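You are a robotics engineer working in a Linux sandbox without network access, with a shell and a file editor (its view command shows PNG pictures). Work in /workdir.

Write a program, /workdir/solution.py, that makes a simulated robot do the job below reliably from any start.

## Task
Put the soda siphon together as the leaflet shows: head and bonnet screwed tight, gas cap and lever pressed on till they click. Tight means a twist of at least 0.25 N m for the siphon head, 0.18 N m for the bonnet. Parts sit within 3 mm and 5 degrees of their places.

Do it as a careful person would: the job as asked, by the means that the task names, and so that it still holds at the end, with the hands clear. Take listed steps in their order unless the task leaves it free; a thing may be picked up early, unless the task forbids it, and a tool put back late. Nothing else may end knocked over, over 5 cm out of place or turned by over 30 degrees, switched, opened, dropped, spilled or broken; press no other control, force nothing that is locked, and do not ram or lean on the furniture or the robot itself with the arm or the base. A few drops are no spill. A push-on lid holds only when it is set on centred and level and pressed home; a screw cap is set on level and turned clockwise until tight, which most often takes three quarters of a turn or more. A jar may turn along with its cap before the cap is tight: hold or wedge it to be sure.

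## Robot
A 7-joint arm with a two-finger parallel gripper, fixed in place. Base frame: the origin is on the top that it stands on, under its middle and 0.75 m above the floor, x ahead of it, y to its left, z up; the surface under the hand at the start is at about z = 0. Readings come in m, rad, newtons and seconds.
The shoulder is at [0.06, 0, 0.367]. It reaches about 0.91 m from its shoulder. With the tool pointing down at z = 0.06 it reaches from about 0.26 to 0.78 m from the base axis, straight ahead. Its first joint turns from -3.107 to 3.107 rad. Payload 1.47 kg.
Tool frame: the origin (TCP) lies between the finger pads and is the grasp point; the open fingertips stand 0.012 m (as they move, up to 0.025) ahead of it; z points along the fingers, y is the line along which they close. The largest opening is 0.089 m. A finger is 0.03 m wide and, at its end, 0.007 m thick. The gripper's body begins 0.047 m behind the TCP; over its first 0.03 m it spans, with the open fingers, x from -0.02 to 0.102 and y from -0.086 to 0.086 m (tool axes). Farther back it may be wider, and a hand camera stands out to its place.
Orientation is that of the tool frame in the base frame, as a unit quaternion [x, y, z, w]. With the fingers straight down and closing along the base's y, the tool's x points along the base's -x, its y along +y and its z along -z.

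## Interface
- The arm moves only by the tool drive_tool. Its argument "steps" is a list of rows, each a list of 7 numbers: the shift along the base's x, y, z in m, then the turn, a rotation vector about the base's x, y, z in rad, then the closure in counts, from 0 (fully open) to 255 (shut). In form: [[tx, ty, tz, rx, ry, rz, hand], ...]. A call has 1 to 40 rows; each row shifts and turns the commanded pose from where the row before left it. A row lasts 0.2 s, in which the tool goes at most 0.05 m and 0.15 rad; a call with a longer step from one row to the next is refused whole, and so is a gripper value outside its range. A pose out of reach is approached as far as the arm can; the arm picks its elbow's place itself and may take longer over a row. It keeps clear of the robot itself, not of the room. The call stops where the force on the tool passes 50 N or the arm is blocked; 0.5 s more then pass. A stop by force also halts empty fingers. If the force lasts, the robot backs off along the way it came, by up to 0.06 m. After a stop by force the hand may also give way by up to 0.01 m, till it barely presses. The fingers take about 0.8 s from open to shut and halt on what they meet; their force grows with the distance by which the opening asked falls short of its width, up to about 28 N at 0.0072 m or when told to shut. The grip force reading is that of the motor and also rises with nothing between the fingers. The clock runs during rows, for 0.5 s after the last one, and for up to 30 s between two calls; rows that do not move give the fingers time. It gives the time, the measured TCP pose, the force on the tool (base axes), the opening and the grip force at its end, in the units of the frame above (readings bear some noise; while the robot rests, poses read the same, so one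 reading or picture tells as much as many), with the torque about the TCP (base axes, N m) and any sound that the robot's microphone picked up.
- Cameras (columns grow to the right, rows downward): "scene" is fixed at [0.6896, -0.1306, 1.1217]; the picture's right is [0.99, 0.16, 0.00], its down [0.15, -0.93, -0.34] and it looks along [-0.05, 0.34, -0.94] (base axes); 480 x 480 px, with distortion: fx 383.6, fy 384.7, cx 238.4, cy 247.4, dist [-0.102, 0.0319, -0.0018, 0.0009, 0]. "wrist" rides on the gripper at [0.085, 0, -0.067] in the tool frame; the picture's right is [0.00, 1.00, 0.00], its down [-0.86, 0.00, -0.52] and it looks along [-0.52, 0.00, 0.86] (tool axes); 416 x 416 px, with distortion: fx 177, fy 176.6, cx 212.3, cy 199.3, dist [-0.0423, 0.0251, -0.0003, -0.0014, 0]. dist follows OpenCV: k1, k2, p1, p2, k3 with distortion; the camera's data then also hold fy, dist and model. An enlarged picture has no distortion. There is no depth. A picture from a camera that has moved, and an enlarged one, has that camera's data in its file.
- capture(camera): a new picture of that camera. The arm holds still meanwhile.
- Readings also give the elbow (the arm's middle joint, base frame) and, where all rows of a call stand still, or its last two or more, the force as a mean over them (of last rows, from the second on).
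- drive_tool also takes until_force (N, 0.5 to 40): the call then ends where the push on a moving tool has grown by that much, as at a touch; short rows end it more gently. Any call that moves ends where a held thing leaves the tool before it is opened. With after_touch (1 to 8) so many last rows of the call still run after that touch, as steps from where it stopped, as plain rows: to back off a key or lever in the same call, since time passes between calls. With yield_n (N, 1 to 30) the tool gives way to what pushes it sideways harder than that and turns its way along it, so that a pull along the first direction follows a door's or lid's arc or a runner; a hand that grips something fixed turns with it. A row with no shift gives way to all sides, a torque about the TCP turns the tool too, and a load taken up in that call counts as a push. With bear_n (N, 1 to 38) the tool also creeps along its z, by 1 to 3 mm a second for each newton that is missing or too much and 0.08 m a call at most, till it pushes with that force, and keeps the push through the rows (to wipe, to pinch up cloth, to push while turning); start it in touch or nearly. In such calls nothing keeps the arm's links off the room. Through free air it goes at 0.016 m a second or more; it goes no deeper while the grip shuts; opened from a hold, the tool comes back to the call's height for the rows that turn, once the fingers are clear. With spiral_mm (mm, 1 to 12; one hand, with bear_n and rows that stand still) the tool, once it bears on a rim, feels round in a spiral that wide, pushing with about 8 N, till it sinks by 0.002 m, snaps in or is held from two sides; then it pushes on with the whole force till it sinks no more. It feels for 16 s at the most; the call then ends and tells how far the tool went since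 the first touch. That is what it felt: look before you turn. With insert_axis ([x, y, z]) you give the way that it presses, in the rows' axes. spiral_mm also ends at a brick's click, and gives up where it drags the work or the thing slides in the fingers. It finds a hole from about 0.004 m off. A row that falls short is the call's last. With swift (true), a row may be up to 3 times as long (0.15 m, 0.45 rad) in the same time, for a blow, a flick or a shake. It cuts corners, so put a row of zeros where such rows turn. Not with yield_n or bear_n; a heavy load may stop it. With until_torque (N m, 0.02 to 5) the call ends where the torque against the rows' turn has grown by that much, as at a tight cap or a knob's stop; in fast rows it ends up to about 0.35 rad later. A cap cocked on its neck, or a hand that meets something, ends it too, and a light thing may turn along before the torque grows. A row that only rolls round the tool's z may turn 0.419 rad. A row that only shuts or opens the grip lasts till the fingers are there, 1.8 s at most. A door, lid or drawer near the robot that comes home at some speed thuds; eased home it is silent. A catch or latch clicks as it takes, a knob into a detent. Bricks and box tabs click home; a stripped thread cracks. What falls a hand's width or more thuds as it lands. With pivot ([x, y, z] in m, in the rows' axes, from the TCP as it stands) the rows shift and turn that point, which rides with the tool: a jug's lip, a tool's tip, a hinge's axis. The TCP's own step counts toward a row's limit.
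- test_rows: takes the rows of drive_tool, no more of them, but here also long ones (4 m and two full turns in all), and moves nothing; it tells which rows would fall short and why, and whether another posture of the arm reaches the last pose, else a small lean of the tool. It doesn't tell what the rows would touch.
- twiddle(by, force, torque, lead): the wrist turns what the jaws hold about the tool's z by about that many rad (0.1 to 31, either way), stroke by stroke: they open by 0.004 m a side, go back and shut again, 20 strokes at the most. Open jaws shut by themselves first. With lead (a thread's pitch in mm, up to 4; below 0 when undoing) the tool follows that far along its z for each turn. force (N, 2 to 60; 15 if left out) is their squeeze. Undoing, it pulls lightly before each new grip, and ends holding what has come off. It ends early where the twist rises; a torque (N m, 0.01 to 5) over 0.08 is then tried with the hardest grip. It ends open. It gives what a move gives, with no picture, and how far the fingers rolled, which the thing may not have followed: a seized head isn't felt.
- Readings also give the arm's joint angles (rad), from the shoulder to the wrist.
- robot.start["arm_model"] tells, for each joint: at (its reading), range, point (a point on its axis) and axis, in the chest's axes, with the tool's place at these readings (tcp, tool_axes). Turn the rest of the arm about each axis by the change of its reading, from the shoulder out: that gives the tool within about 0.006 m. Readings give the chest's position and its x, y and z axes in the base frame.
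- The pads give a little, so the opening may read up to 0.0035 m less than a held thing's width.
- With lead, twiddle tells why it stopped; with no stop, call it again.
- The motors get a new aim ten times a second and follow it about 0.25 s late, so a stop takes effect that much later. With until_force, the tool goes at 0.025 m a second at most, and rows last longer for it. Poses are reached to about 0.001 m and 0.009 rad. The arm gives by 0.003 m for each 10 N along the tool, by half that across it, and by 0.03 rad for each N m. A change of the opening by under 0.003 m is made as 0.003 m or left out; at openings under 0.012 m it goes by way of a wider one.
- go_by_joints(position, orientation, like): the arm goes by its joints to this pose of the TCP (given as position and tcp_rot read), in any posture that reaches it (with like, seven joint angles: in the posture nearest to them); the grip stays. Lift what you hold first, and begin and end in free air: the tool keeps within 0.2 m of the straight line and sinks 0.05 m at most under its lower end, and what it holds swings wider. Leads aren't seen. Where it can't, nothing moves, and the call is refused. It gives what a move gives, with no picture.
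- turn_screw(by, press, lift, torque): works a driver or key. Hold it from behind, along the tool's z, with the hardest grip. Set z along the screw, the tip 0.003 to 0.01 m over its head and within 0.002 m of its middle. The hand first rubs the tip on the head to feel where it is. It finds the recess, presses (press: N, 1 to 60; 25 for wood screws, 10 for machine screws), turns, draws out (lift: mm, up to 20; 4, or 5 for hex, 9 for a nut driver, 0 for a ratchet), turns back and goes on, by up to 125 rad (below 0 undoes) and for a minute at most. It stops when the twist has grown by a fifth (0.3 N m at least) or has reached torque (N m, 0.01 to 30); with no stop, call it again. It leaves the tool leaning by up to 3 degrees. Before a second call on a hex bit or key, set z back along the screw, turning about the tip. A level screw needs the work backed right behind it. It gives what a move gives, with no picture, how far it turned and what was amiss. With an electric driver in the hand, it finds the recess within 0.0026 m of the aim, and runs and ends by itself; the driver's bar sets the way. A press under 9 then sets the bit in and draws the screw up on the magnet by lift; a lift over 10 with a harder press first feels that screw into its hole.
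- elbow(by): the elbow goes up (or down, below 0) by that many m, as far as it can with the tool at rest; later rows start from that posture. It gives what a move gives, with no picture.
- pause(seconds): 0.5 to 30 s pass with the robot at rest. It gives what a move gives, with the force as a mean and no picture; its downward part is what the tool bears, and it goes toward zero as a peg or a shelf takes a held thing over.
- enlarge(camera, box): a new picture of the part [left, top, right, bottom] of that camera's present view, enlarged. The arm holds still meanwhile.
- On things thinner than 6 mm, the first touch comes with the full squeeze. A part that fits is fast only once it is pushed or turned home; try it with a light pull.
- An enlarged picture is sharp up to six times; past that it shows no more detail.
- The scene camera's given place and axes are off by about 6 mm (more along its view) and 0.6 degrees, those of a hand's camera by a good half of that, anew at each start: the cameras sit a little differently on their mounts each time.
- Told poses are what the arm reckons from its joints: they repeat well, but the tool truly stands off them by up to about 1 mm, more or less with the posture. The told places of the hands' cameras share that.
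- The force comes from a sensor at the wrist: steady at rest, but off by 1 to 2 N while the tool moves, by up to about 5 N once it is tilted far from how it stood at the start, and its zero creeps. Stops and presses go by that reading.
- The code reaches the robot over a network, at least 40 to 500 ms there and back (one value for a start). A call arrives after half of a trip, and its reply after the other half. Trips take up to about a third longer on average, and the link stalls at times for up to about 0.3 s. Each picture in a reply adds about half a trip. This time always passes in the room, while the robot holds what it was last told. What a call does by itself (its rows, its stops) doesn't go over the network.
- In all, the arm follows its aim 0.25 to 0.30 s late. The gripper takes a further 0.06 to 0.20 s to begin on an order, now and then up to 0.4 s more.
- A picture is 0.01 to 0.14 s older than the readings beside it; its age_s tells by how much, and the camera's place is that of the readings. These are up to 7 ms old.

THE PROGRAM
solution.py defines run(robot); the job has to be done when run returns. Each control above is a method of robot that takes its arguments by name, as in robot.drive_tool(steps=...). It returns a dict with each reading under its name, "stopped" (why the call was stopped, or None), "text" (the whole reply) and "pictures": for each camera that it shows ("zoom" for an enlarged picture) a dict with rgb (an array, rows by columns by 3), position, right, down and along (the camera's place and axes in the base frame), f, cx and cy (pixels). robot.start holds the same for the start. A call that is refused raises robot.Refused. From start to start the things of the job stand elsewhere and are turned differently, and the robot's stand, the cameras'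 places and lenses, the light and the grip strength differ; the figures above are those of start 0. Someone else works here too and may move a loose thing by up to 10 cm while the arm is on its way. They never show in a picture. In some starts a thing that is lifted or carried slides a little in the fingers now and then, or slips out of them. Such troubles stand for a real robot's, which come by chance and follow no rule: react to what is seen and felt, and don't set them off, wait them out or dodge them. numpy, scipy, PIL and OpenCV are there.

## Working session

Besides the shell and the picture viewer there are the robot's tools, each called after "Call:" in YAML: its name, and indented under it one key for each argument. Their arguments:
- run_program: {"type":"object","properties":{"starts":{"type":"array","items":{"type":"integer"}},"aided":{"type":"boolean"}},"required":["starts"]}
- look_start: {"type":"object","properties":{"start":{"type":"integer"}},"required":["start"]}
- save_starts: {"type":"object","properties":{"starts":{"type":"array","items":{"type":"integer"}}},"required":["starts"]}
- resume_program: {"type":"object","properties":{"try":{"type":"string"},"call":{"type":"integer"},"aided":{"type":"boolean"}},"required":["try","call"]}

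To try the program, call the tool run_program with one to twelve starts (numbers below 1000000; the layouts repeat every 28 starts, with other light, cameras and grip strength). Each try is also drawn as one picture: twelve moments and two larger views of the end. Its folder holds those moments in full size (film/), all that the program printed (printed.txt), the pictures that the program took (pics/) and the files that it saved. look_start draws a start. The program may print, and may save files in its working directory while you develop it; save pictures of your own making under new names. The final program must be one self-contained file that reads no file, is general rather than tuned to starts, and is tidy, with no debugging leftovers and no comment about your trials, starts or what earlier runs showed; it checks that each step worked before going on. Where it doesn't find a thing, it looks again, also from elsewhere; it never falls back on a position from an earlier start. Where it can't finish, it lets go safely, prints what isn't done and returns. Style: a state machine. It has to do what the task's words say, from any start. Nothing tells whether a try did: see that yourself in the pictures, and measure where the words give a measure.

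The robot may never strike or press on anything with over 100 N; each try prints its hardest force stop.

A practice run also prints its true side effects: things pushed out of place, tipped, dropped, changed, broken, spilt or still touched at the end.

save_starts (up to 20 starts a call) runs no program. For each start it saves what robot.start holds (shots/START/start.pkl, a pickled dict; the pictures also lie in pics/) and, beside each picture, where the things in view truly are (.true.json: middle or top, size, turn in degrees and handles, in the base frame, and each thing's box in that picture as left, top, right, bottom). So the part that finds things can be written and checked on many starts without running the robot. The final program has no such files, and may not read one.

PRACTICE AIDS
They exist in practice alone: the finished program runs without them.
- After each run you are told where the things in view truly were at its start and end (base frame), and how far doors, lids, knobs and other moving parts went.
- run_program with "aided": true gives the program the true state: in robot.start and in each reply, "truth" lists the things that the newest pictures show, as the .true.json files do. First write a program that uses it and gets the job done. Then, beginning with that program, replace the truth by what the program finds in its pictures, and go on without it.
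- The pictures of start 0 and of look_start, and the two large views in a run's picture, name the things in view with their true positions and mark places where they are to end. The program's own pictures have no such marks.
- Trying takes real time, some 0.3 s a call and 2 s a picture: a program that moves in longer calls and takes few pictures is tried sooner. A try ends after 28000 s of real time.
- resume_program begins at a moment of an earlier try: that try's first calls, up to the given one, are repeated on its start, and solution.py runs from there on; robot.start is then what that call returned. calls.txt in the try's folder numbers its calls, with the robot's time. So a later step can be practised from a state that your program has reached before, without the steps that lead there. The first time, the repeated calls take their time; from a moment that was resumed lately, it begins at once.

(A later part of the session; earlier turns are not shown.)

View /workdir/runs/035_start65/film.png

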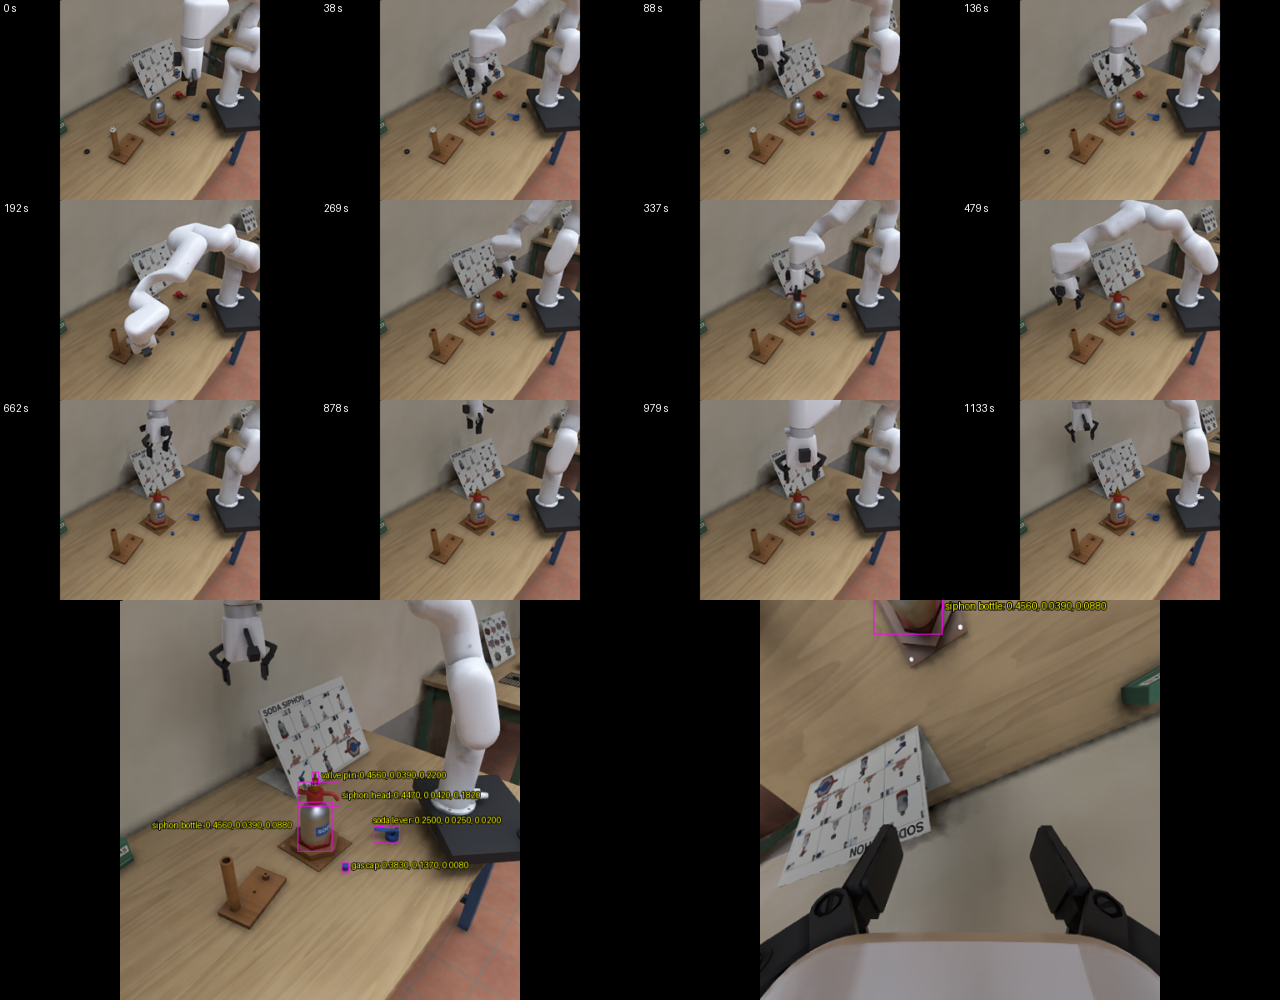

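```bash
cd /workdir && cat src/z_dev.py | head -135; sed -n 118,170p src/f_job.py; ls runs/035_start65/pics | wc -l; awk '$2>540 && $2<700' runs/035_start65/calls.txt | head -80 | awk '{printf "%s:%s:%s  ", $1,$2,$4}'
```

```text
# ============================================================ development hooks (not in the final file)
import pickle as _pickle, time as _time
np.set_printoptions(precision=1, suppress=True, linewidth=170)
_truth, _log, _out, _print = {}, [], [], print
def print(*a, **k):
    _out.append(' '.join(map(str, a)))
    if _OFFLINE: _print(*a)
_OFFLINE = False
def _true(part):
    t = _truth.get(part.name)
    if t is None: return None
    c=np.array(t['centre']); yaw=np.radians(t['yaw']+90)
    if part is HEAD and t['tilt']>45:
        ax=level(np.radians(t['yaw']-90)); Xd=-np.cross(UP,ax)*np.cos(.19)+UP*np.sin(.19)
        R=np.array([Xd,np.cross(ax,Xd),ax]).T; return frame(R,c-R@[-.01,0,.027])
    R=turn(UP*yaw)
    if t['tilt']>45: R=R@turn(Y*np.radians(-t['tilt']))
    off={'siphon head':[-.01,0,.027],'soda lever':[.018,0,.0205]}.get(part.name,[0,0,part.middle[2]])
    return frame(R[:3,:3],c-R[:3,:3]@off)
def _cmp(part, pose):
    tp = _true(part)
    if tp is None or pose is None: return ''
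    d = (placed(pose, part.middle) - placed(tp, part.middle)) * 1000
    s = f'err {d} lean {np.degrees(lean(pose)):.1f}/{_truth[part.name]["tilt"]}'
    if not part.round: s += f' yaw {np.degrees(turn_between(tp, pose)[2]):.1f}'
    return s
class _Proxy:
    def __init__(s, robot): s.r, s.start, s.Refused, s.n, s.t = robot, robot.start, robot.Refused, 0, 0
    def __getattr__(s, name):
        def call(**k):
            try: r = getattr(s.r, name)(**k)
            except s.Refused as e:
                _log.append((name, k, ('refused', str(e)))); s.n += 1; print(f'      refused {name} {e}'); raise
            s.n += 1; s.t = r.get('time', s.t)
            for t in r.get('truth', []) or []: _truth[t['name']] = t
            _log.append((name, k, {**r, 'pictures': {c: {a: b for a, b in p.items() if a != 'rgb'} for c, p in r.get('pictures', {}).items()}}))
            if r.get('heard'): print(f'      heard {r["heard"]} at call {s.n}')
            if s.fuse and name != 'enlarge':
                s.fuse -= 1
                if not s.fuse: return s.drop()
            return r
        return call
    fuse = 0
    def drop(s):
        arm = _JOB[0].arm; s.fuse = 0
        print(f'    CHAOS drop at {arm.pose[:3, 3] * 1000}')
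        s.drive_tool(steps=[[0] * 6 + [255 * (1 - (_JOB[0].move.width + .004) / WIDEST)]] * 6)
        r = s.drive_tool(steps=[[0] * 6 + [min(255, 255 * (1 - arm.asked / WIDEST))]] * 4)
        return dict(r, stopped='the held thing left the tool')
_fit, _recognise, _fits = fit, recognise, []
def fit(thing, guess, views, *a, **k):
    r = _fit(thing, guess, views, *a, **k); _fits.append((thing, guess, r)); return r
def recognise(thing, *a, **k):
    r = _recognise(thing, *a, **k); _fits.append((thing, None, (r[1], r[0]))); return r
def _wrap(cls, name, after):
    f = getattr(cls, name)
    def g(self, *a, **k):
        _fits.clear(); r = None
        try: r = f(self, *a, **k); return r
        finally:
            try: after(self, r, *a)
            except Exception as e: print('dev', name, repr(e))
    setattr(cls, name, g)
def _state(name):
    f = getattr(Job, name)
    def g(self):
        print(f'[{self.arm.robot.n} t={self.arm.robot.t:.0f}] {name} {self.part.name}', flush=True)
        if _time.process_time() > 1500: raise RuntimeError('cpu watchdog')
        return f(self)
    setattr(Job, name, g)
def _tilt(p): return round(np.degrees(np.pi - lean(p)))
def _last(j, what):
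    if _fits:
        th, guess, (pose, sup) = _fits[-1]
        print(f'    {what} sup {sup:.2f}', '' if guess is None else f'moved {(placed(pose, th.middle) - placed(guess, th.middle)) * 1000}', _cmp(th, pose))
def _regard(j, r):
    th, guess, _ = _fits[0]; pose = j.carried
    print(f'    held sups {[round(float(f[2][1]), 2) for f in _fits]} open {j.arm.opening * 1000:.1f} moved {(placed(pose, th.middle) - placed(guess, th.middle)) * 1000} before: {_cmp(th, guess)} after: {_cmp(th, pose)}')
def _check(j, r):
    for th, guess, (pose, sup) in [max((f for f in _fits if f[0] is t), key=lambda f: f[2][1]) for t in {f[0]: 0 for f in _fits}]: print(f'    check {th.name} sup {sup:.2f} moved {(placed(pose, th.middle) - placed(guess, th.middle)) * 1000} yaw {np.degrees(turn_between(guess, pose)[2]):.1f}', _cmp(th, pose))
def _survey(j, r):
    print('    ' + ' | '.join(f'{p.name} ' + (f'{placed(j.table.parts[p], p.middle)[:2] * 1000} ' + (f'e{flat_distance(placed(j.table.parts[p], p.middle), placed(_true(p), p.middle)) * 1000:.0f}' if p.name in _truth else '') if p in j.table.parts else 'NONE') for p in (s.part for s in j.todo)))
_wrap(Job, 'survey', _survey)
_wrap(Job, 'measure_bottle', lambda j, r: print('    bore', j.bore * 1000, _truth.get('siphon bottle', {}).get('centre'), 'mount', j.arm.eye.mount_error * 1000))
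_wrap(Job, 'prepare', lambda j, r: print('    early', [p.name for p in j.early]))
def _located(j, r):
    seen = [f for f in _fits if f[1] is None]
    if seen: _fits.append(max(seen, key=lambda f: f[2][1]))
    _last(j, 'located' + ' leaning' * bool(len(seen) > 1 and seen[1][2][1] > seen[0][2][1]))
_wrap(Job, 'locate', _located)
_wrap(Job, 'last_look', lambda j, r, *a: _last(j, 'pre-grasp'))
_wrap(Job, 'regard', _regard)
_wrap(Job, 'check', _check)
_wrap(Job, 'plan', lambda j, r: j.move and print(f'    tilt {_tilt(j.table.parts[j.part] @ j.move.grip)}>{_tilt(j.move.goal @ j.move.grip)} width {j.move.width * 1000:.1f} final {j.move.final} goal {j.move.goal[:3, 3] * 1000}'))
_wrap(Job, 'take', lambda j, r, *a: print(f'    grip {j.arm.opening * 1000:.1f} {j.arm.state["grip_force"]} F {j.arm.force}'))
_JOB = []
def _z(): j = _JOB[0]; return '' if j.held is None else f'part z {j.carried[2, 3] * 1000:.1f}'
_glide, _drive = Arm.glide, Arm.drive
def _g(self, goal, pace=0.04, **o):
    r = _glide(self, goal, pace, **o)
    if o and (r or pace == .002): print(f'    touch {bool(r)} {_z()} tool {self.pose[:3, 3] * 1000} F {self.force}')
    return r
Arm.glide = _g
_wrap(Arm, 'bear', lambda a, r, *x: x[0] and print(f'    bear F {a.force} {_z()} open {a.opening * 1000:.1f}'))
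_wrap(Arm, 'roll', lambda a, r, *x: x[0] > 0 and print(f'    roll {x[0]:.2f} q7 {a.joints[6]} {_z()} F {a.force} T {a.state["ft_torque"]} {(r or "")[:60]}'))
for _s in State:
    if _s is not State.STOP: _state(_s.name.lower())
_CHAOS, _dropped, _carry = 0, [], Job.carry
def _c(j, goal):
    p = j.arm.robot
    if _dropped.count(j.part) < 1 and _rng.random() < _CHAOS: _dropped.append(j.part); p.fuse = int(_rng.integers(1, 5))
    _carry(j, goal)
    if p.fuse: j.arm.note(p.drop()); raise Setback('it has slipped out of the fingers')
Job.carry = _c
def run(robot):
    global _rng; _rng = np.random.default_rng(int(robot.start['pictures']['wrist']['rgb'].sum()))
    proxy = _Proxy(robot); job = Job(proxy); _JOB.append(job); t0 = _time.process_time()
    try:
        import signal
        def _late(*a): raise RuntimeError('watchdog')
        signal.signal(signal.SIGALRM, _late); signal.alarm(6000)
    except Exception as e: print('no watchdog', e)
    try: job.run()
    finally:
        print(f'calls {proxy.n} t={proxy.t:.0f} cpu {_time.process_time() - t0:.0f}')
        if not _OFFLINE:
            _pickle.dump((robot.start, _log), open('log.pkl', 'wb')); open('dev.txt', 'w').write('\n'.join(_out) + '\n')
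            _print('\n'.join(l[:110] for l in _out if l[0] not in ' ['))
        """Notes a part as standing straight on its seat, under its gripped section."""
        seat = next(step.seat for step in STEPS if step.part is part) * MM
        pose = shift(placed(pose, UP * part.grip * MM)) @ turn(UP * heading(pose[:3, 0]))
        self.installed[part] = self.table.parts[part] = at_height(pose, seat)

    def close_ups(self, point, radius, height, count=3):
        screens = self.space(without=self.part)
        return self.arm.look_round(point, height, count, self.space(), screens,
                                   lambda: [self.arm.close_up(point, radius)])

    def sweep(self, point):
        return self.arm.look_round(point, 0.42, 4, self.space(), Space([]),
                                   lambda: [self.arm.picture(tile) for tile in TILES])

    # -- finding things

    def find_bottle(self):
        arm, overviews = self.arm, []
        side = np.copysign(0.5 + 0.25 * (self.setbacks % 3), arm.pose[1, 3])
        for azimuth in np.linspace(side, -side, 2 + self.setbacks):
            position = arm.chain.shoulder * (1, 1, 0) + 0.32 * level(azimuth) + 0.45 * UP
            arm.travel(looking(position, 0.6 * azimuth, 0.2), self.space())
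            overviews.append(arm.picture((58, 10, 358, 310)))
        arm.eye.learn_tint(overviews)
        for spot in bottle_spots(overviews):
            self.neck_views = self.close_ups(spot, 0.04, 0.42, 4)
            self.bore = calibrate(arm.eye, self.neck_views, spot)
            if self.bore is not None:
                return State.MEASURE_BOTTLE
        raise Setback("the bottle is not to be seen", State.FIND_BOTTLE)

    def measure_bottle(self):
        """Refines the neck's place and the camera's mounting from close by."""
        self.table = Table(self.sweep(self.bore), self.bore)
        views = self.neck_views + self.close_ups(self.bore, 0.035, 0.23, 4)
        self.bore = calibrate(self.arm.eye, views, self.bore)
        if self.bore is None:
            raise Setback("the views of the bottle's neck do not agree", State.FIND_BOTTLE)
        return State.SURVEY

    def survey(self):
        """Maps the table; for a part that does not show, looks again from other places."""
        parts = [step.part for step in self.todo if step.part not in self.installed]
        stations = [pose[:3, 3] for part, pose in self.doubted if part is self.part][-1:]
        stations += [self.bore + 0.25 * level(self.setbacks + side * np.pi / 2)
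                     for side in range(4)]
        for station in (self.bore, *stations):
            views = self.sweep(station)
            if station is self.bore:
                self.table = Table(views, self.bore)
                self.table.parts.update(self.installed)
            else:
                self.table.map_room(views)
782
297:541.2:drive_tool  298:542.3:drive_tool  299:543.7:go_by_joints  300:545.1:go_by_joints  301:546.1:drive_tool  302:546.2:enlarge  303:548.0:drive_tool  304:548.9:drive_tool  305:549.7:drive_tool  306:550.6:drive_tool  307:551.4:drive_tool  308:552.3:drive_tool  309:553.3:drive_tool  310:555.5:drive_tool  311:556.8:drive_tool  312:557.7:drive_tool  313:559.5:drive_tool  314:561.2:go_by_joints  315:561.4:enlarge  316:564.6:go_by_joints  317:564.7:enlarge  318:568.0:go_by_joints  319:568.1:enlarge  320:569.5:go_by_joints  321:569.6:enlarge  322:572.9:go_by_joints  323:573.0:enlarge  324:576.3:go_by_joints  325:576.4:enlarge  326:580.0:go_by_joints  327:580.2:enlarge  328:581.9:drive_tool  329:584.5:drive_tool  330:585.6:drive_tool  331:586.8:drive_tool  332:588.1:drive_tool  333:589.6:drive_tool  334:592.2:go_by_joints  335:593.0:drive_tool  336:593.1:enlarge  337:594.9:drive_tool  338:595.9:drive_tool  339:598.8:drive_tool  340:599.9:drive_tool  341:601.0:drive_tool  342:602.6:drive_tool  343:605.3:go_by_joints  344:605.4:enlarge  345:608.7:go_by_joints  346:608.8:enlarge  347:612.1:go_by_joints  348:612.2:enlarge  349:614.7:go_by_joints  350:616.0:go_by_joints  351:616.0:enlarge  352:620.1:go_by_joints  353:620.2:enlarge  354:623.5:go_by_joints  355:623.6:enlarge  356:626.3:go_by_joints  357:628.1:go_by_joints  358:628.4:enlarge  359:630.4:drive_tool  360:635.8:drive_tool  361:636.8:drive_tool  362:638.1:drive_tool  363:639.4:drive_tool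  364:640.2:drive_tool  365:642.0:drive_tool  366:643.4:drive_tool  367:645.5:go_by_joints  368:646.9:go_by_joints  369:649.0:drive_tool  370:650.1:drive_tool  371:651.5:drive_tool  372:653.5:go_by_joints  373:655.3:go_by_joints  374:655.4:enlarge  375:655.6:enlarge  376:655.7:enlarge  
```

```bash
cd /workdir && cat src/d_arm.py src/e_plan.py
```

```text
# ----------------------------------------------------------------------------- the arm

WIDEST = 0.0888
HEADROOM = 0.025        # kept under the hand and its load on the way
ELBOW_ROOM = 0.15       # kept between the tool and the wall on the way
DUCK = 0.012            # over a grip, at which the fingers go in under the shelf
STIFFNESS = 1600        # of the arm and the siphon together when pressing down, in N/m
TWIST_LIMIT = 2.85      # how far the last joint is turned either way


def fingertip(opening):
    """How far the fingertips stand ahead of the tool's origin."""
    return np.interp(opening, (0, 0.02, 0.03, 0.05, 0.07, WIDEST),
                     (0.0246, 0.0256, 0.0252, 0.0232, 0.0189, 0.0126))


@lru_cache(maxsize=None)
class Hand:
    """The room that the hand takes, in the tool frame, between two openings in millimetres."""

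    def __init__(self, narrow, wide):
        short, long = np.sort(fingertip(np.array([narrow, wide]) * MM)) / MM
        near, far = narrow / 2, wide / 2
        fingers = [box(xs, side * np.array(ys), zs) for side in (1, -1) for xs, ys, zs in (
            ((-16, 16), (near, far + 7.5), (short - 39, long)),
            ((-8.5, 8.5), (near, far + 13), (short - 39, long - 8)),
            ((-14, 14), (near, far + 16), (short - 52, long - 39)))]
        links = [box((-14, 14), side * np.array([min(near, 12), outer]), zs) for side in (1, -1)
                 for outer, zs in ((far + 28, (short - 62, long - 50)),
                                   (min(far + 51, 87), (short - 85, long - 62)))]
        body = [*links,
                box((-25, 25), (-52, 52), (-80, -47)), box((-32, 32), (-52, 52), (-120, -80)),
                box((-38, 38), (-52, 52), (-190, -120)), box((-56, -32), (-30, 30), (-120, -82)),
                box((32, 85), (-14, 14), (-125, -92)), box((75, 110), (-22, 22), (-100, -66))]
        self.boxes = np.array(fingers + body).reshape(-1, 8, 3)
        self.fingers = np.concatenate([skin(piece, 3 * MM) for piece in fingers])
        self.body = np.concatenate([skin(piece, 0.012) for piece in body])
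        self.whole = np.concatenate([self.fingers[::4], self.body])
        self.tips = np.concatenate([piece[1] for piece in fingers])
        self.knobs = np.concatenate([piece[1] for piece in body])

    def contains(self, points):
        low, high = self.boxes.min(axis=1) - MM, self.boxes.max(axis=1) + MM
        return ((points[:, None] > low) & (points[:, None] < high)).all(axis=2).any()


def opened_from(width):
    """The room that the hand takes between this opening and its widest."""
    return Hand(round(width / MM), round(WIDEST / MM))


class Space:
    """Tells whether the hand and the arm stay clear of a set of obstacles."""

    def __init__(self, prisms, wall=NO_WALL):
        shelf, walls = prisms_of([SHELF], np.eye(4)), prisms_of(WALL.pieces, wall)
        self.wall, self.way = wall, Relief(prisms + shelf, 15 * MM)
        self.tight = Relief(prisms + walls, 1.5 * MM)
        self.roomy, self.body = (Relief(prisms + shelf + walls, margin * MM) for margin in (5, 8))

    def admits(self, tool, hand):
        """Whether the hand can come down to the pose, straight or ducking in under the shelf."""
        def fits(pose):
            return (self.tight.clearance(placed(pose, hand.fingers)) > 1.2 * MM
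                    and self.body.clearance(placed(pose, hand.body)) > 6 * MM)

        return (fits(tool) and from_shelf(placed(raised(tool, DUCK), hand.fingers)) > 5 * MM
                and fits(entry := drawn_back(tool, hand.fingers))
                and not overhung(placed(entry, hand.fingers)))

    def from_wall(self, points):
        return placed(inverse(self.wall), points)[..., 0].min()

    def passes(self, tool, points):
        return (self.way.clearance(placed(tool, points)) > HEADROOM - 5 * MM
                and self.from_wall(tool[:3, 3]) > ELBOW_ROOM - 0.02)

    def hover(self, tool, points):
        """The lowest pose above `tool`, and off the wall, from which it is safe to travel."""
        short = max(0, ELBOW_ROOM - self.from_wall(tool[:3, 3]))
        stretch = [shift(self.wall[:3, 0] * off) @ tool
                   for off in (*np.arange(0, short, 0.02), short)]
        headroom = min(self.way.clearance(placed(pose, points)) for pose in stretch)
        return raised(stretch[-1], max(0, HEADROOM + 2 * MM - headroom))


class Chain:
    """The arm's kinematics."""
    NIMBLE = np.array([1, 1, 0.15, 1, 1, 1, 1])     # sparing the third joint keeps the elbow up
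    UNDERSIDE = np.array([level(around) * np.cos(down) - UP * np.sin(down)
                          for around, down in product(np.arange(12) * np.pi / 6, (0, 0.6, 1.2))])

    def __init__(self, start):
        model, chest = start["arm_model"], np.array(start["chest position"])
        self.rest, self.limits = np.array(model["at"]), np.array(model["range"]) + (0.08, -0.08)
        self.points = np.array(model["point"]) + chest
        self.axes = np.array(model["axis"]) / np.linalg.norm(model["axis"], axis=1)[:, None]
        self.tool = frame(Rotation.from_matrix(np.transpose(model["tool_axes"])).as_matrix(),
                          model["tcp"] + chest)
        self.shoulder = self.points[1]
        self.barred = []    # tool poses to which the arm did not get

    def forward(self, joints):
        """The tool's pose, and a point on each joint's axis and its direction."""
        rotations = Rotation.from_rotvec(self.axes * (joints - self.rest)[:, None]).as_matrix()
        link, points, axes = np.eye(4), np.empty((7, 3)), np.empty((7, 3))
        for i, (rotation, point) in enumerate(zip(rotations, self.points)):
            points[i], axes[i] = placed(link, point), link[:3, :3] @ self.axes[i]
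            link = link @ frame(rotation, point - rotation @ point)
        return link @ self.tool, points, axes

    def solve(self, tool, joints=None):
        """Joint angles that reach the pose, or None."""
        if joints is None:
            azimuth = heading(placed(tool, -0.25 * UP) - self.shoulder)
            twist = wrapped(azimuth + np.pi / 2 - heading(-tool[:3, 1]))
            joints = np.array([azimuth, 0.2, 0, 1.6, 0, 1.0, twist])
        for _ in range(40):
            nimble = self.NIMBLE * (joints == np.clip(joints, *self.limits.T))
            joints = np.clip(joints, *self.limits.T)
            pose, points, axes = self.forward(joints)
            miss = np.r_[tool[:3, 3] - pose[:3, 3], 0.3 * turn_between(pose, tool)]
            if np.linalg.norm(miss) < 0.2 * MM:
                return joints
            slope = np.r_[np.cross(axes, pose[:3, 3] - points).T, 0.3 * axes.T] * nimble
            step = nimble * (slope.T @ np.linalg.solve(slope @ slope.T + 1e-4 * np.eye(6), miss))
            joints = joints + step * min(1, 0.4 / np.abs(step).max())
        return None

    def clear(self, joints, space):
        """Whether the wrist and the forearm keep off the obstacles."""
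        tool, points, axes = self.forward(joints)
        balls = [(placed(tool, -0.235 * UP), 0.045), (points[4], 0.068),
                 *((points[4] - axes[4] * back, 0.045) for back in np.arange(0.06, 0.3, 0.05))]
        skins = np.concatenate([centre + radius * self.UNDERSIDE for centre, radius in balls])
        return space.way.clearance(skins) > 0.015 and space.from_wall(skins) > 0.02

    def descends(self, top, tool, space):
        """Whether the tool can go straight down without a folded elbow or a flip of the wrist."""
        if any(np.abs(tool - other).max() < 0.1 for other in self.barred):
            return False
        joints, drop = None, top[2, 3] - tool[2, 3]
        for height in np.linspace(drop, 0, int(drop / 0.06) + 2):
            before, joints = joints, self.solve(raised(tool, height), joints)
            if (joints is None or joints[3] > 3.01 or abs(joints[6]) > TWIST_LIMIT
                    or not self.clear(joints, space)
                    or before is not None and abs(joints[4] - before[4]) > 0.35
                    or abs(joints[5]) < 0.1 and abs(np.sin(joints[4])) > 0.4):
                return False
        return True

    def strain(self, tools):
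        """Roughly how far the arm has to stretch for each pose; 1 is its full length."""
        wrists = tools[..., :3, 3] - 0.247 * tools[..., :3, 2] - self.shoulder
        along = (wrists * tools[..., :3, 2]).sum(axis=-1)
        across = np.sqrt(np.maximum((wrists ** 2).sum(axis=-1) - along ** 2, 0))
        return np.hypot(along, across - 0.076) / 0.645


class Arm:
    """Moves the robot and takes its pictures."""

    def __init__(self, robot):
        self.robot, self.state = robot, robot.start
        self.chain, self.eye = Chain(robot.start), Eye()
        self.lens = robot.start["pictures"]["wrist"]
        axes = np.array([self.lens["right"], self.lens["down"], self.lens["along"]]).T
        self.mount = inverse(self.pose) @ frame(axes, self.lens["position"])
        self.asked, self.unloaded = WIDEST, np.zeros(3)
        self.news = ""      # sounds and reasons for stops since the last grip

    @property
    def pose(self):
        return frame(Rotation.from_quat(self.state["tcp_rot"]).as_matrix(), self.state["position"])

    @property
    def joints(self):
        return np.array(self.state["joint angles"])

    @property
    def force(self):
        """The force on the tool since it was last tared."""
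        return self.state["contact_force"] - self.unloaded

    @property
    def opening(self):
        return self.state["opening"]

    def bulk(self, load=()):
        """Points on the hand as it is now, and on its load, in the tool frame."""
        opening = round(self.opening / MM)
        return np.concatenate([Hand(opening, opening).whole, np.reshape(load, (-1, 3))])

    def note(self, reply):
        self.state = reply
        self.news += f" {reply.get('heard')} {reply['stopped']}"
        return reply["stopped"]

    def drive(self, rows, **options):
        """Runs rows of shifts and turns; tells why they were stopped, if they were."""
        closure = float(np.clip(255 * (1 - self.asked / WIDEST), 0, 255))
        steps = [[*map(float, row), closure] for row in rows]
        for start in range(0, len(steps), 40):
            if self.note(self.robot.drive_tool(steps=steps[start:start + 40], **options)):
                break
        return self.state["stopped"]

    def glide(self, goal, pace=0.04, **options):
        """A straight move, `pace` to a row; tells why it was stopped, if it was."""
        way = np.r_[goal[:3, 3] - self.pose[:3, 3], turn_between(self.pose, goal)]
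        count = int(max(np.linalg.norm(way[:3]) / pace, np.linalg.norm(way[3:]) / 0.14)) + 1
        stopped = self.drive([way / count] * count, **options)
        left = np.linalg.norm((goal - self.pose)[:3, 3])
        if "out of reach" in self.state["text"] and left > 5 * MM:
            self.chain.barred.append(goal)
            raise Setback("the arm falls short")
        return stopped

    def go(self, goal, pace=0.04, **options):
        """A straight move that must not meet anything."""
        if self.glide(goal, pace, **options):
            raise Setback(f"a move was cut short ({self.state['stopped']})")

    def roll(self, angle, pace, **options):
        """Turns clockwise, seen from above."""
        count = int(abs(angle) / pace) + 1
        return self.drive([(0, 0, 0, 0, 0, -angle / count)] * count, **options)

    def settle(self, goal, point=np.zeros(3), within=0.75 * MM):
        """Corrects until a point of the tool frame is where the goal pose puts it."""
        for _ in range(5):
            miss = placed(goal, point) - placed(self.pose, point)
            if np.hypot(*miss[:2]) < within and abs(miss[2]) < 0.8 * MM:
                return
            self.drive([(*np.clip(0.7 * miss, -0.01, 0.01), 0, 0, 0)])

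    def tare(self):
        self.drive(np.zeros((2, 6)))
        self.unloaded = np.array(self.state["contact_force"])

    def bear(self, push, slant):
        """One short step toward pressing down with `push`, the force leaning by `slant`.

        The arm spreads outward as it presses, which the step makes up for.
        """
        force, outward = self.force, level(heading(self.pose[:3, 3] - self.chain.shoulder))
        rise = np.clip((force[2] - push) / STIFFNESS, -2 * MM, 5 * MM)
        aside = (0.15 * MM * (force - slant * force[2]) + 0.075 * rise * outward)[:2]
        self.drive([(*aside / 2, rise / 2, 0, 0, 0)] * 2 + [np.zeros(6)] * 2)

    def jaws(self, opening):
        if opening != self.asked:
            self.asked = opening
            self.drive([np.zeros(6)])

    def cross(self, goal):
        """Goes sideways until the tool is over the goal."""
        if flat_distance(self.pose[:3, 3], goal[:3, 3]) > 5 * MM:
            self.go(at_height(goal, self.pose[2, 3]), 0.01, until_force=5)

    def come_over(self, tool, load=()):
        """Goes to straight above a pose, ducking in if that is under the shelf."""
        if overhung(placed(tool, self.bulk(load))):
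            entry = drawn_back(tool, self.bulk(load))
            self.cross(entry)
            self.go(raised(entry, DUCK), 0.005, until_force=5)
        self.cross(tool)

    def come_out(self, load=()):
        """Backs out from under the shelf, if it is there."""
        if overhung(placed(self.pose, self.bulk(load))):
            self.go(raised(self.pose, DUCK), 0.005)
            self.cross(drawn_back(self.pose, self.bulk(load)))

    def withdraw(self, space):
        """Rises straight out of the clutter, leaves the wall and opens wide."""
        self.come_out()
        above = space.hover(self.pose, opened_from(self.opening).whole)
        if self.glide(at_height(self.pose, above[2, 3])):
            self.go(at_height(self.pose, above[2, 3]))
        self.cross(above)
        self.jaws(WIDEST)

    def swing(self, start, end):
        """Goes by the joints, in stages too short for the robot to choose a way of its own."""
        slant = max(np.sin(lean(self.chain.forward(joints)[0])) for joints in (start, end))
        stages = int(np.abs((end - start) * (1, 1, 1, 1, 1, 1, slant)).max() / 0.6) + 1
        for joints in np.linspace(start, end, stages + 1)[1:]:
            pose = self.chain.forward(joints)[0]
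            if self.note(self.robot.go_by_joints(
                    position=pose[:3, 3].tolist(), like=joints.tolist(),
                    orientation=Rotation.from_matrix(pose[:3, :3]).as_quat().tolist())):
                raise Setback(f"a move was cut short ({self.state['stopped']})")

    def travel(self, goal, space, load=()):
        """Goes up, across by the joints and down, no higher than the obstacles demand.

        Where no height will do, the shoulder tips back halfway, which arches the path.
        """
        bulk = self.bulk(load)

        def passable(start, end):
            line = np.linspace(start, end, int(np.abs(end - start).max() / 0.07) + 2)
            return all(space.passes(self.chain.forward(joints)[0], bulk)
                       and self.chain.clear(joints, space) for joints in line)

        def levels(pose, seed):
            poses = [raised(space.hover(pose, bulk), lift) for lift in np.arange(0, 0.4, 0.04)]
            solved = [(pose, self.chain.solve(pose, seed)) for pose in poses]
            return [(pose, joints) for pose, joints in solved if joints is not None]

        ends = sorted(product(levels(self.pose, self.joints), levels(goal, None)),
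                      key=lambda pair: pair[0][0][2, 3] + pair[1][0][2, 3])
        for arch, ((start, before), (end, after)) in product((0, 0.3, 0.6), ends):
            middle = (before + after) / 2 - arch * np.eye(7)[1]
            legs = [(before, middle), (middle, after)] if arch else [(before, after)]
            if all(passable(*leg) for leg in legs):
                if np.linalg.norm((start - self.pose)[:3, 3]) > 3 * MM:
                    self.go(start)
                for leg in legs:
                    self.swing(*leg)
                if end[2, 3] > goal[2, 3] + 3 * MM:
                    self.go(goal)
                return
        raise Setback("there is no clear way for the arm")

    def picture(self, region):
        reply = self.robot.enlarge(camera="wrist", box=[int(edge) for edge in region])
        return View(reply["pictures"]["zoom"], self.eye)

    def close_up(self, point, radius):
        """An enlarged picture of the surroundings of a point."""
        lens, width = self.lens, self.lens["rgb"].shape[1]
        local = placed(inverse(self.pose @ self.mount), point)
        matrix = np.array([[lens["f"], 0, lens["cx"]], [0, lens["fy"], lens["cy"]], [0, 0, 1]])
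        pixel = cv2.projectPoints(local[None], np.zeros(3), np.zeros(3), matrix,
                                  np.array(lens["dist"]))[0].ravel()
        half = int(np.clip(lens["f"] * radius / local[2], width / 12, width / 2))
        pixel = np.clip(pixel, half, width - half).astype(int)
        return self.picture([*(pixel - half), *(pixel + half)])

    def awkwardness(self, tool, point, space):
        """How poorly the camera would see a point with the hand open; over 1 if not at all."""
        camera = tool @ self.mount
        local = placed(inverse(camera), point)
        distance = np.linalg.norm(local)
        sight = camera[:3, 3] + np.outer(np.arange(0.05, distance - 0.015, 0.004) / distance,
                                         point - camera[:3, 3])
        hidden = (space.roomy.clearance(sight) < 0
                  or opened_from(WIDEST).contains(placed(inverse(tool), sight)))
        return hidden + (1 - local[2] / distance) * 3.5

    def look_round(self, point, height, count, space, screens, shoot):
        """Pictures that `shoot` takes from evenly spaced sides of a point."""
        outward = (point - self.chain.shoulder) * (1, 1, 0)
        farthest = np.interp(height, (0.3, 0.42), (0.64, 0.58))
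        position = (self.chain.shoulder * (1, 1, 0) + UP * height
                    + level(heading(outward)) * np.clip(np.linalg.norm(outward), 0.28, farthest))
        rounds = []
        for first_side in heading(outward) + np.arange(np.pi / 16, 2 * np.pi / count, np.pi / 8):
            sides = first_side + np.arange(count) * 2 * np.pi / count
            poses = [space.hover(looking(position, side), self.bulk()) for side in sides]
            stops = [(joints[6], pose) for pose in poses
                     if (joints := self.chain.solve(pose)) is not None
                     and self.chain.clear(joints, space)]
            cost = 3 * (count - len(stops)) + sum(
                self.awkwardness(pose, point, screens) + 3 * pose[2, 3] + 0.01 * twist ** 2
                for twist, pose in stops)
            rounds.append((cost, sorted(stops, key=first, reverse=bool(self.joints[6] > 0))))
        views = []
        for _, pose in min(rounds, key=first)[1]:
            self.travel(pose, space)
            views += shoot()
        return views


# ----------------------------------------------------------------------------- planning grips

GAP = 0.011     # by which the fingers are opened wider than a part, before and after a grip


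@dataclass
class Move:
    """A grip (the tool's pose in the part's frame) and the pose to which it takes the part."""
    grip: np.ndarray
    width: float
    goal: np.ndarray
    final: bool


def pad_places(hold, pitch, girth):
    """Places (x, z) for the middle of the fingertips' end on a hold, each with a cost.

    The steps take in the places where a corner just clears the table under a lying part and
    under a standing one. The cost grows as less of the hold lies well inside the pads.
    """
    sin, cos = np.sin(pitch), np.cos(pitch)
    heights = np.arange(hold.low + 0.5, hold.high)
    xs = (1.8 + 16 * abs(cos) - girth) % 3 + np.arange(-21, 16, 3)
    zs = (1.8 + 16 * sin - hold.low) % 3 + np.arange(hold.low - 18, hold.high + 16, 3)
    for x, z in product(xs, zs):
        aside, along = np.meshgrid(np.array([-2, 0, 2]) - x, heights - z)
        across, depth = aside * cos - along * sin, aside * sin + along * cos
        on_pad = (np.abs(across) < 15.3) & (depth > 0.7) & (depth < 30)
        if on_pad.all() if hold.facings else (on_pad.sum(axis=0) >= (2, 4, 2)).all():
            yield x, z, (ramp(on_pad.sum() / 3, 14, 0) + 0.02 * abs(across[on_pad].mean())
                         + 0.04 * abs(depth[on_pad].mean() - 8) ** 0.5)


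@lru_cache(maxsize=1)
class Grips:
    """The ways to hold a part: straight from above, aslant, or by its ends, in order of cost."""

    def __init__(self, part):
        def rolls(degrees):
            return np.array([turn(UP * np.radians(angle)) for angle in degrees])

        def tool(width, x, z, pitch):
            return (shift(np.array([x, 0, z]) * MM) @ turn(Y * (np.pi + pitch))
                    @ shift(-UP * fingertip(width)))

        width, flips = 2 * part.holds[0].radius * MM, rolls((0, 180))
        bases = rolls(range(0, 360, 10 if part.round else 180))
        entries = [(bases @ tool(width, 0, part.grip, 0), width, 0, -1)]
        for hold, pitch in product(part.holds, np.radians(range(0, 166, 15))):
            width = 2 * hold.radius * MM
            bases = shift(X * hold.x * MM) @ rolls(hold.facings or range(0, 360, 15))
            for (x, z, cost), flip in product(pad_places(hold, pitch, part.girth), flips):
                entries.append((bases @ tool(width, x, z, pitch) @ flip, width, pitch + 1e-3, cost))
        if part.ends:
            width = 2 * part.middle[2]
            bases = shift(part.middle) @ rolls(range(0, 360, 5)) @ turn(X * np.pi / 2)
            zs = np.arange(2 - part.girth, part.ends - 2)
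            for x, z, flip in product(range(-13, 14), zs, flips):
                cost = 1 + abs(x) / 30 + ramp(part.ends - z, 12, 3)
                entries.append((bases @ tool(width, x, z, 0) @ flip, width, np.pi, cost))
        poses, *figures = zip(*entries)
        self.poses = np.concatenate(poses)
        self.widths, self.pitches, self.costs = np.repeat(figures, list(map(len, poses)), axis=1)


def gripping(width):
    return Hand(round(width / MM), round((width + GAP) / MM))


class Planner:
    """Finds how to take one part to its place, by way of a free spot of the table if need be."""
    PATIENCE = 5000     # grips tried in one search
    SEARCHES = 200      # searches for one plan

    def __init__(self, part, table, chain, extra=()):
        self.part, self.chain, self.grips = part, chain, Grips(part)
        self.space = Space([*table.prisms(without=part), *extra], table.wall)
        self.spots = table.free_spots(chain.shoulder)
        self.upright = [down for down in part.rests if down[2] == -1]
        self.searches = 0

    def resting_places(self, pose, rests):
        """Poses on the free spots; a round part on its end may come down on any of its sides."""
        spin = np.radians(165) * (self.part.round and abs(pose[2, 2]) > 0.95)
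        choices = product(self.spots, rests, np.arange(12) * np.pi / 6)
        return [self.part.resting(down, yaw, spot) @ turn(UP * spin * number)
                for number, (spot, down, yaw) in enumerate(choices)]

    def rough_costs(self, pose, chosen):
        """Cost of some of the grips on the part in this pose; infinite if plainly impossible."""
        if len(chosen) > 10000:
            halves = np.array_split(chosen, 2)
            return np.concatenate([self.rough_costs(pose, half) for half in halves])
        tools, costs = pose @ self.grips.poses[chosen], np.full(len(chosen), np.inf)
        tilts, strains = np.arccos(np.clip(-tools[:, 2, 2], -1, 1)), self.chain.strain(tools)
        possible = ((tilts < np.where(tools[:, 2, 3] < 0.1, 1.4, 1.6))
                    & (strains < 0.99) & (strains > 0.25))
        for width in np.unique(self.grips.widths[chosen]):
            some = np.flatnonzero(possible & (self.grips.widths[chosen] == width))
            hand, rotations = gripping(width), tools[some, :3, :3].transpose(0, 2, 1)
            tips, knobs = (points @ rotations + tools[some, None, :3, 3]
                           for points in (hand.tips, hand.knobs))
            clear = ((self.space.tight.clearance(tips) > 1.2 * MM)
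                     & (self.space.body.clearance(knobs) > 6 * MM))
            cost = (0.4 * tilts[some] ** 2 + ramp(tilts[some], 1.1, 1.6)
                    + 0.5 * (self.space.roomy.clearance(tips) < MM)
                    + 1.5 * ramp(strains[some], 0.92, 1) + ramp(strains[some], 0.45, 0.25))
            costs[some] = np.where(clear, cost, np.inf)
        return costs

    def room_for(self, pose, grip, width):
        """Whether the hand can come down on the part in this pose, shut, and leave again."""
        tool, points = pose @ grip, placed(inverse(grip), self.part.surface)
        opened = round((width + GAP) / MM)
        return (self.space.admits(tool, gripping(width))
                and not Hand(round(width / MM) + 4, opened).contains(points)
                and not any(Hand(opened, opened).contains(points - tool[2, :3] * lift)
                            for lift in (0.005, 0.01, 0.02, 0.035)))

    def in_reach(self, pose, grip, width):
        tool = pose @ grip
        bulk = np.concatenate([opened_from(width).whole, placed(inverse(grip), self.part.corners)])
        return self.chain.descends(raised(self.space.hover(tool, bulk), 0.035), tool, self.space)

    def moves(self, pose, goals, final, steepest=np.pi):
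        """The cheapest feasible move from the pose to each of the goals, the cheapest first."""
        self.searches += 1
        chosen = np.flatnonzero(self.grips.pitches <= steepest)
        costs = self.grips.costs[chosen] + self.rough_costs(pose, chosen)
        chosen, costs = chosen[np.isfinite(costs)], costs[np.isfinite(costs)]
        totals = np.array([np.float32(costs + self.rough_costs(goal, chosen)) for goal in goals])
        options = np.flatnonzero(np.isfinite(totals))
        takes, reached, served, patience = {}, {}, set(), self.PATIENCE

        def workable(place, where, index):
            grip, width = self.grips.poses[index], self.grips.widths[index]
            key = where, np.round(grip[:3, :3], 2).tobytes()
            if reached.get(key) is False or not self.room_for(place, grip, width):
                return False
            reached[key] = self.in_reach(place, grip, width)
            return reached[key]

        for option in options[np.argsort(totals.flat[options])]:
            where, index = option // len(chosen), chosen[option % len(chosen)]
            if where not in served and index not in takes:
                takes[index] = workable(pose, -1, index)
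            if where not in served and takes[index]:
                if workable(goals[where], where, index):
                    served.add(where)
                    yield Move(self.grips.poses[index], self.grips.widths[index],
                               goals[where], final)
                patience -= 1
                if patience == 0:
                    return

    def fetch(self, pose):
        """A move that brings the part to a free spot, or None."""
        places = self.resting_places(pose, self.upright if lean(pose) < 0.3 else self.part.rests)
        return next(self.moves(pose, places, False), None)

    def plan(self, pose, goals, steepest, detours=2):
        """The first move on the shortest way from the pose to one of the goals, or None.

        Where the table is in the fingers' way, a part is let go just above it, or else tipped
        a little, so that it settles by itself.
        """
        for move in self.moves(pose, goals, True, steepest):
            return move
        stages = [*product([0], ((0, 0), (9, 0), (12, 0.5), (12, -0.5)), self.upright),
                  *product([1], ((0, 0), (9, 0)), self.part.rests)]
        for further, (gap, tip), down in (stage for stage in stages if stage[0] < detours):
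            places = [raised(place @ turn(X * tip), gap * MM)
                      for place in self.resting_places(pose, [down])]
            for move in islice(self.moves(pose, places, False), 20):
                settled = raised(move.goal, -gap * MM) @ turn(X * -tip)
                if self.plan(settled, goals, steepest, further):
                    return move
                if self.searches > self.SEARCHES:
                    return None
        return None
```

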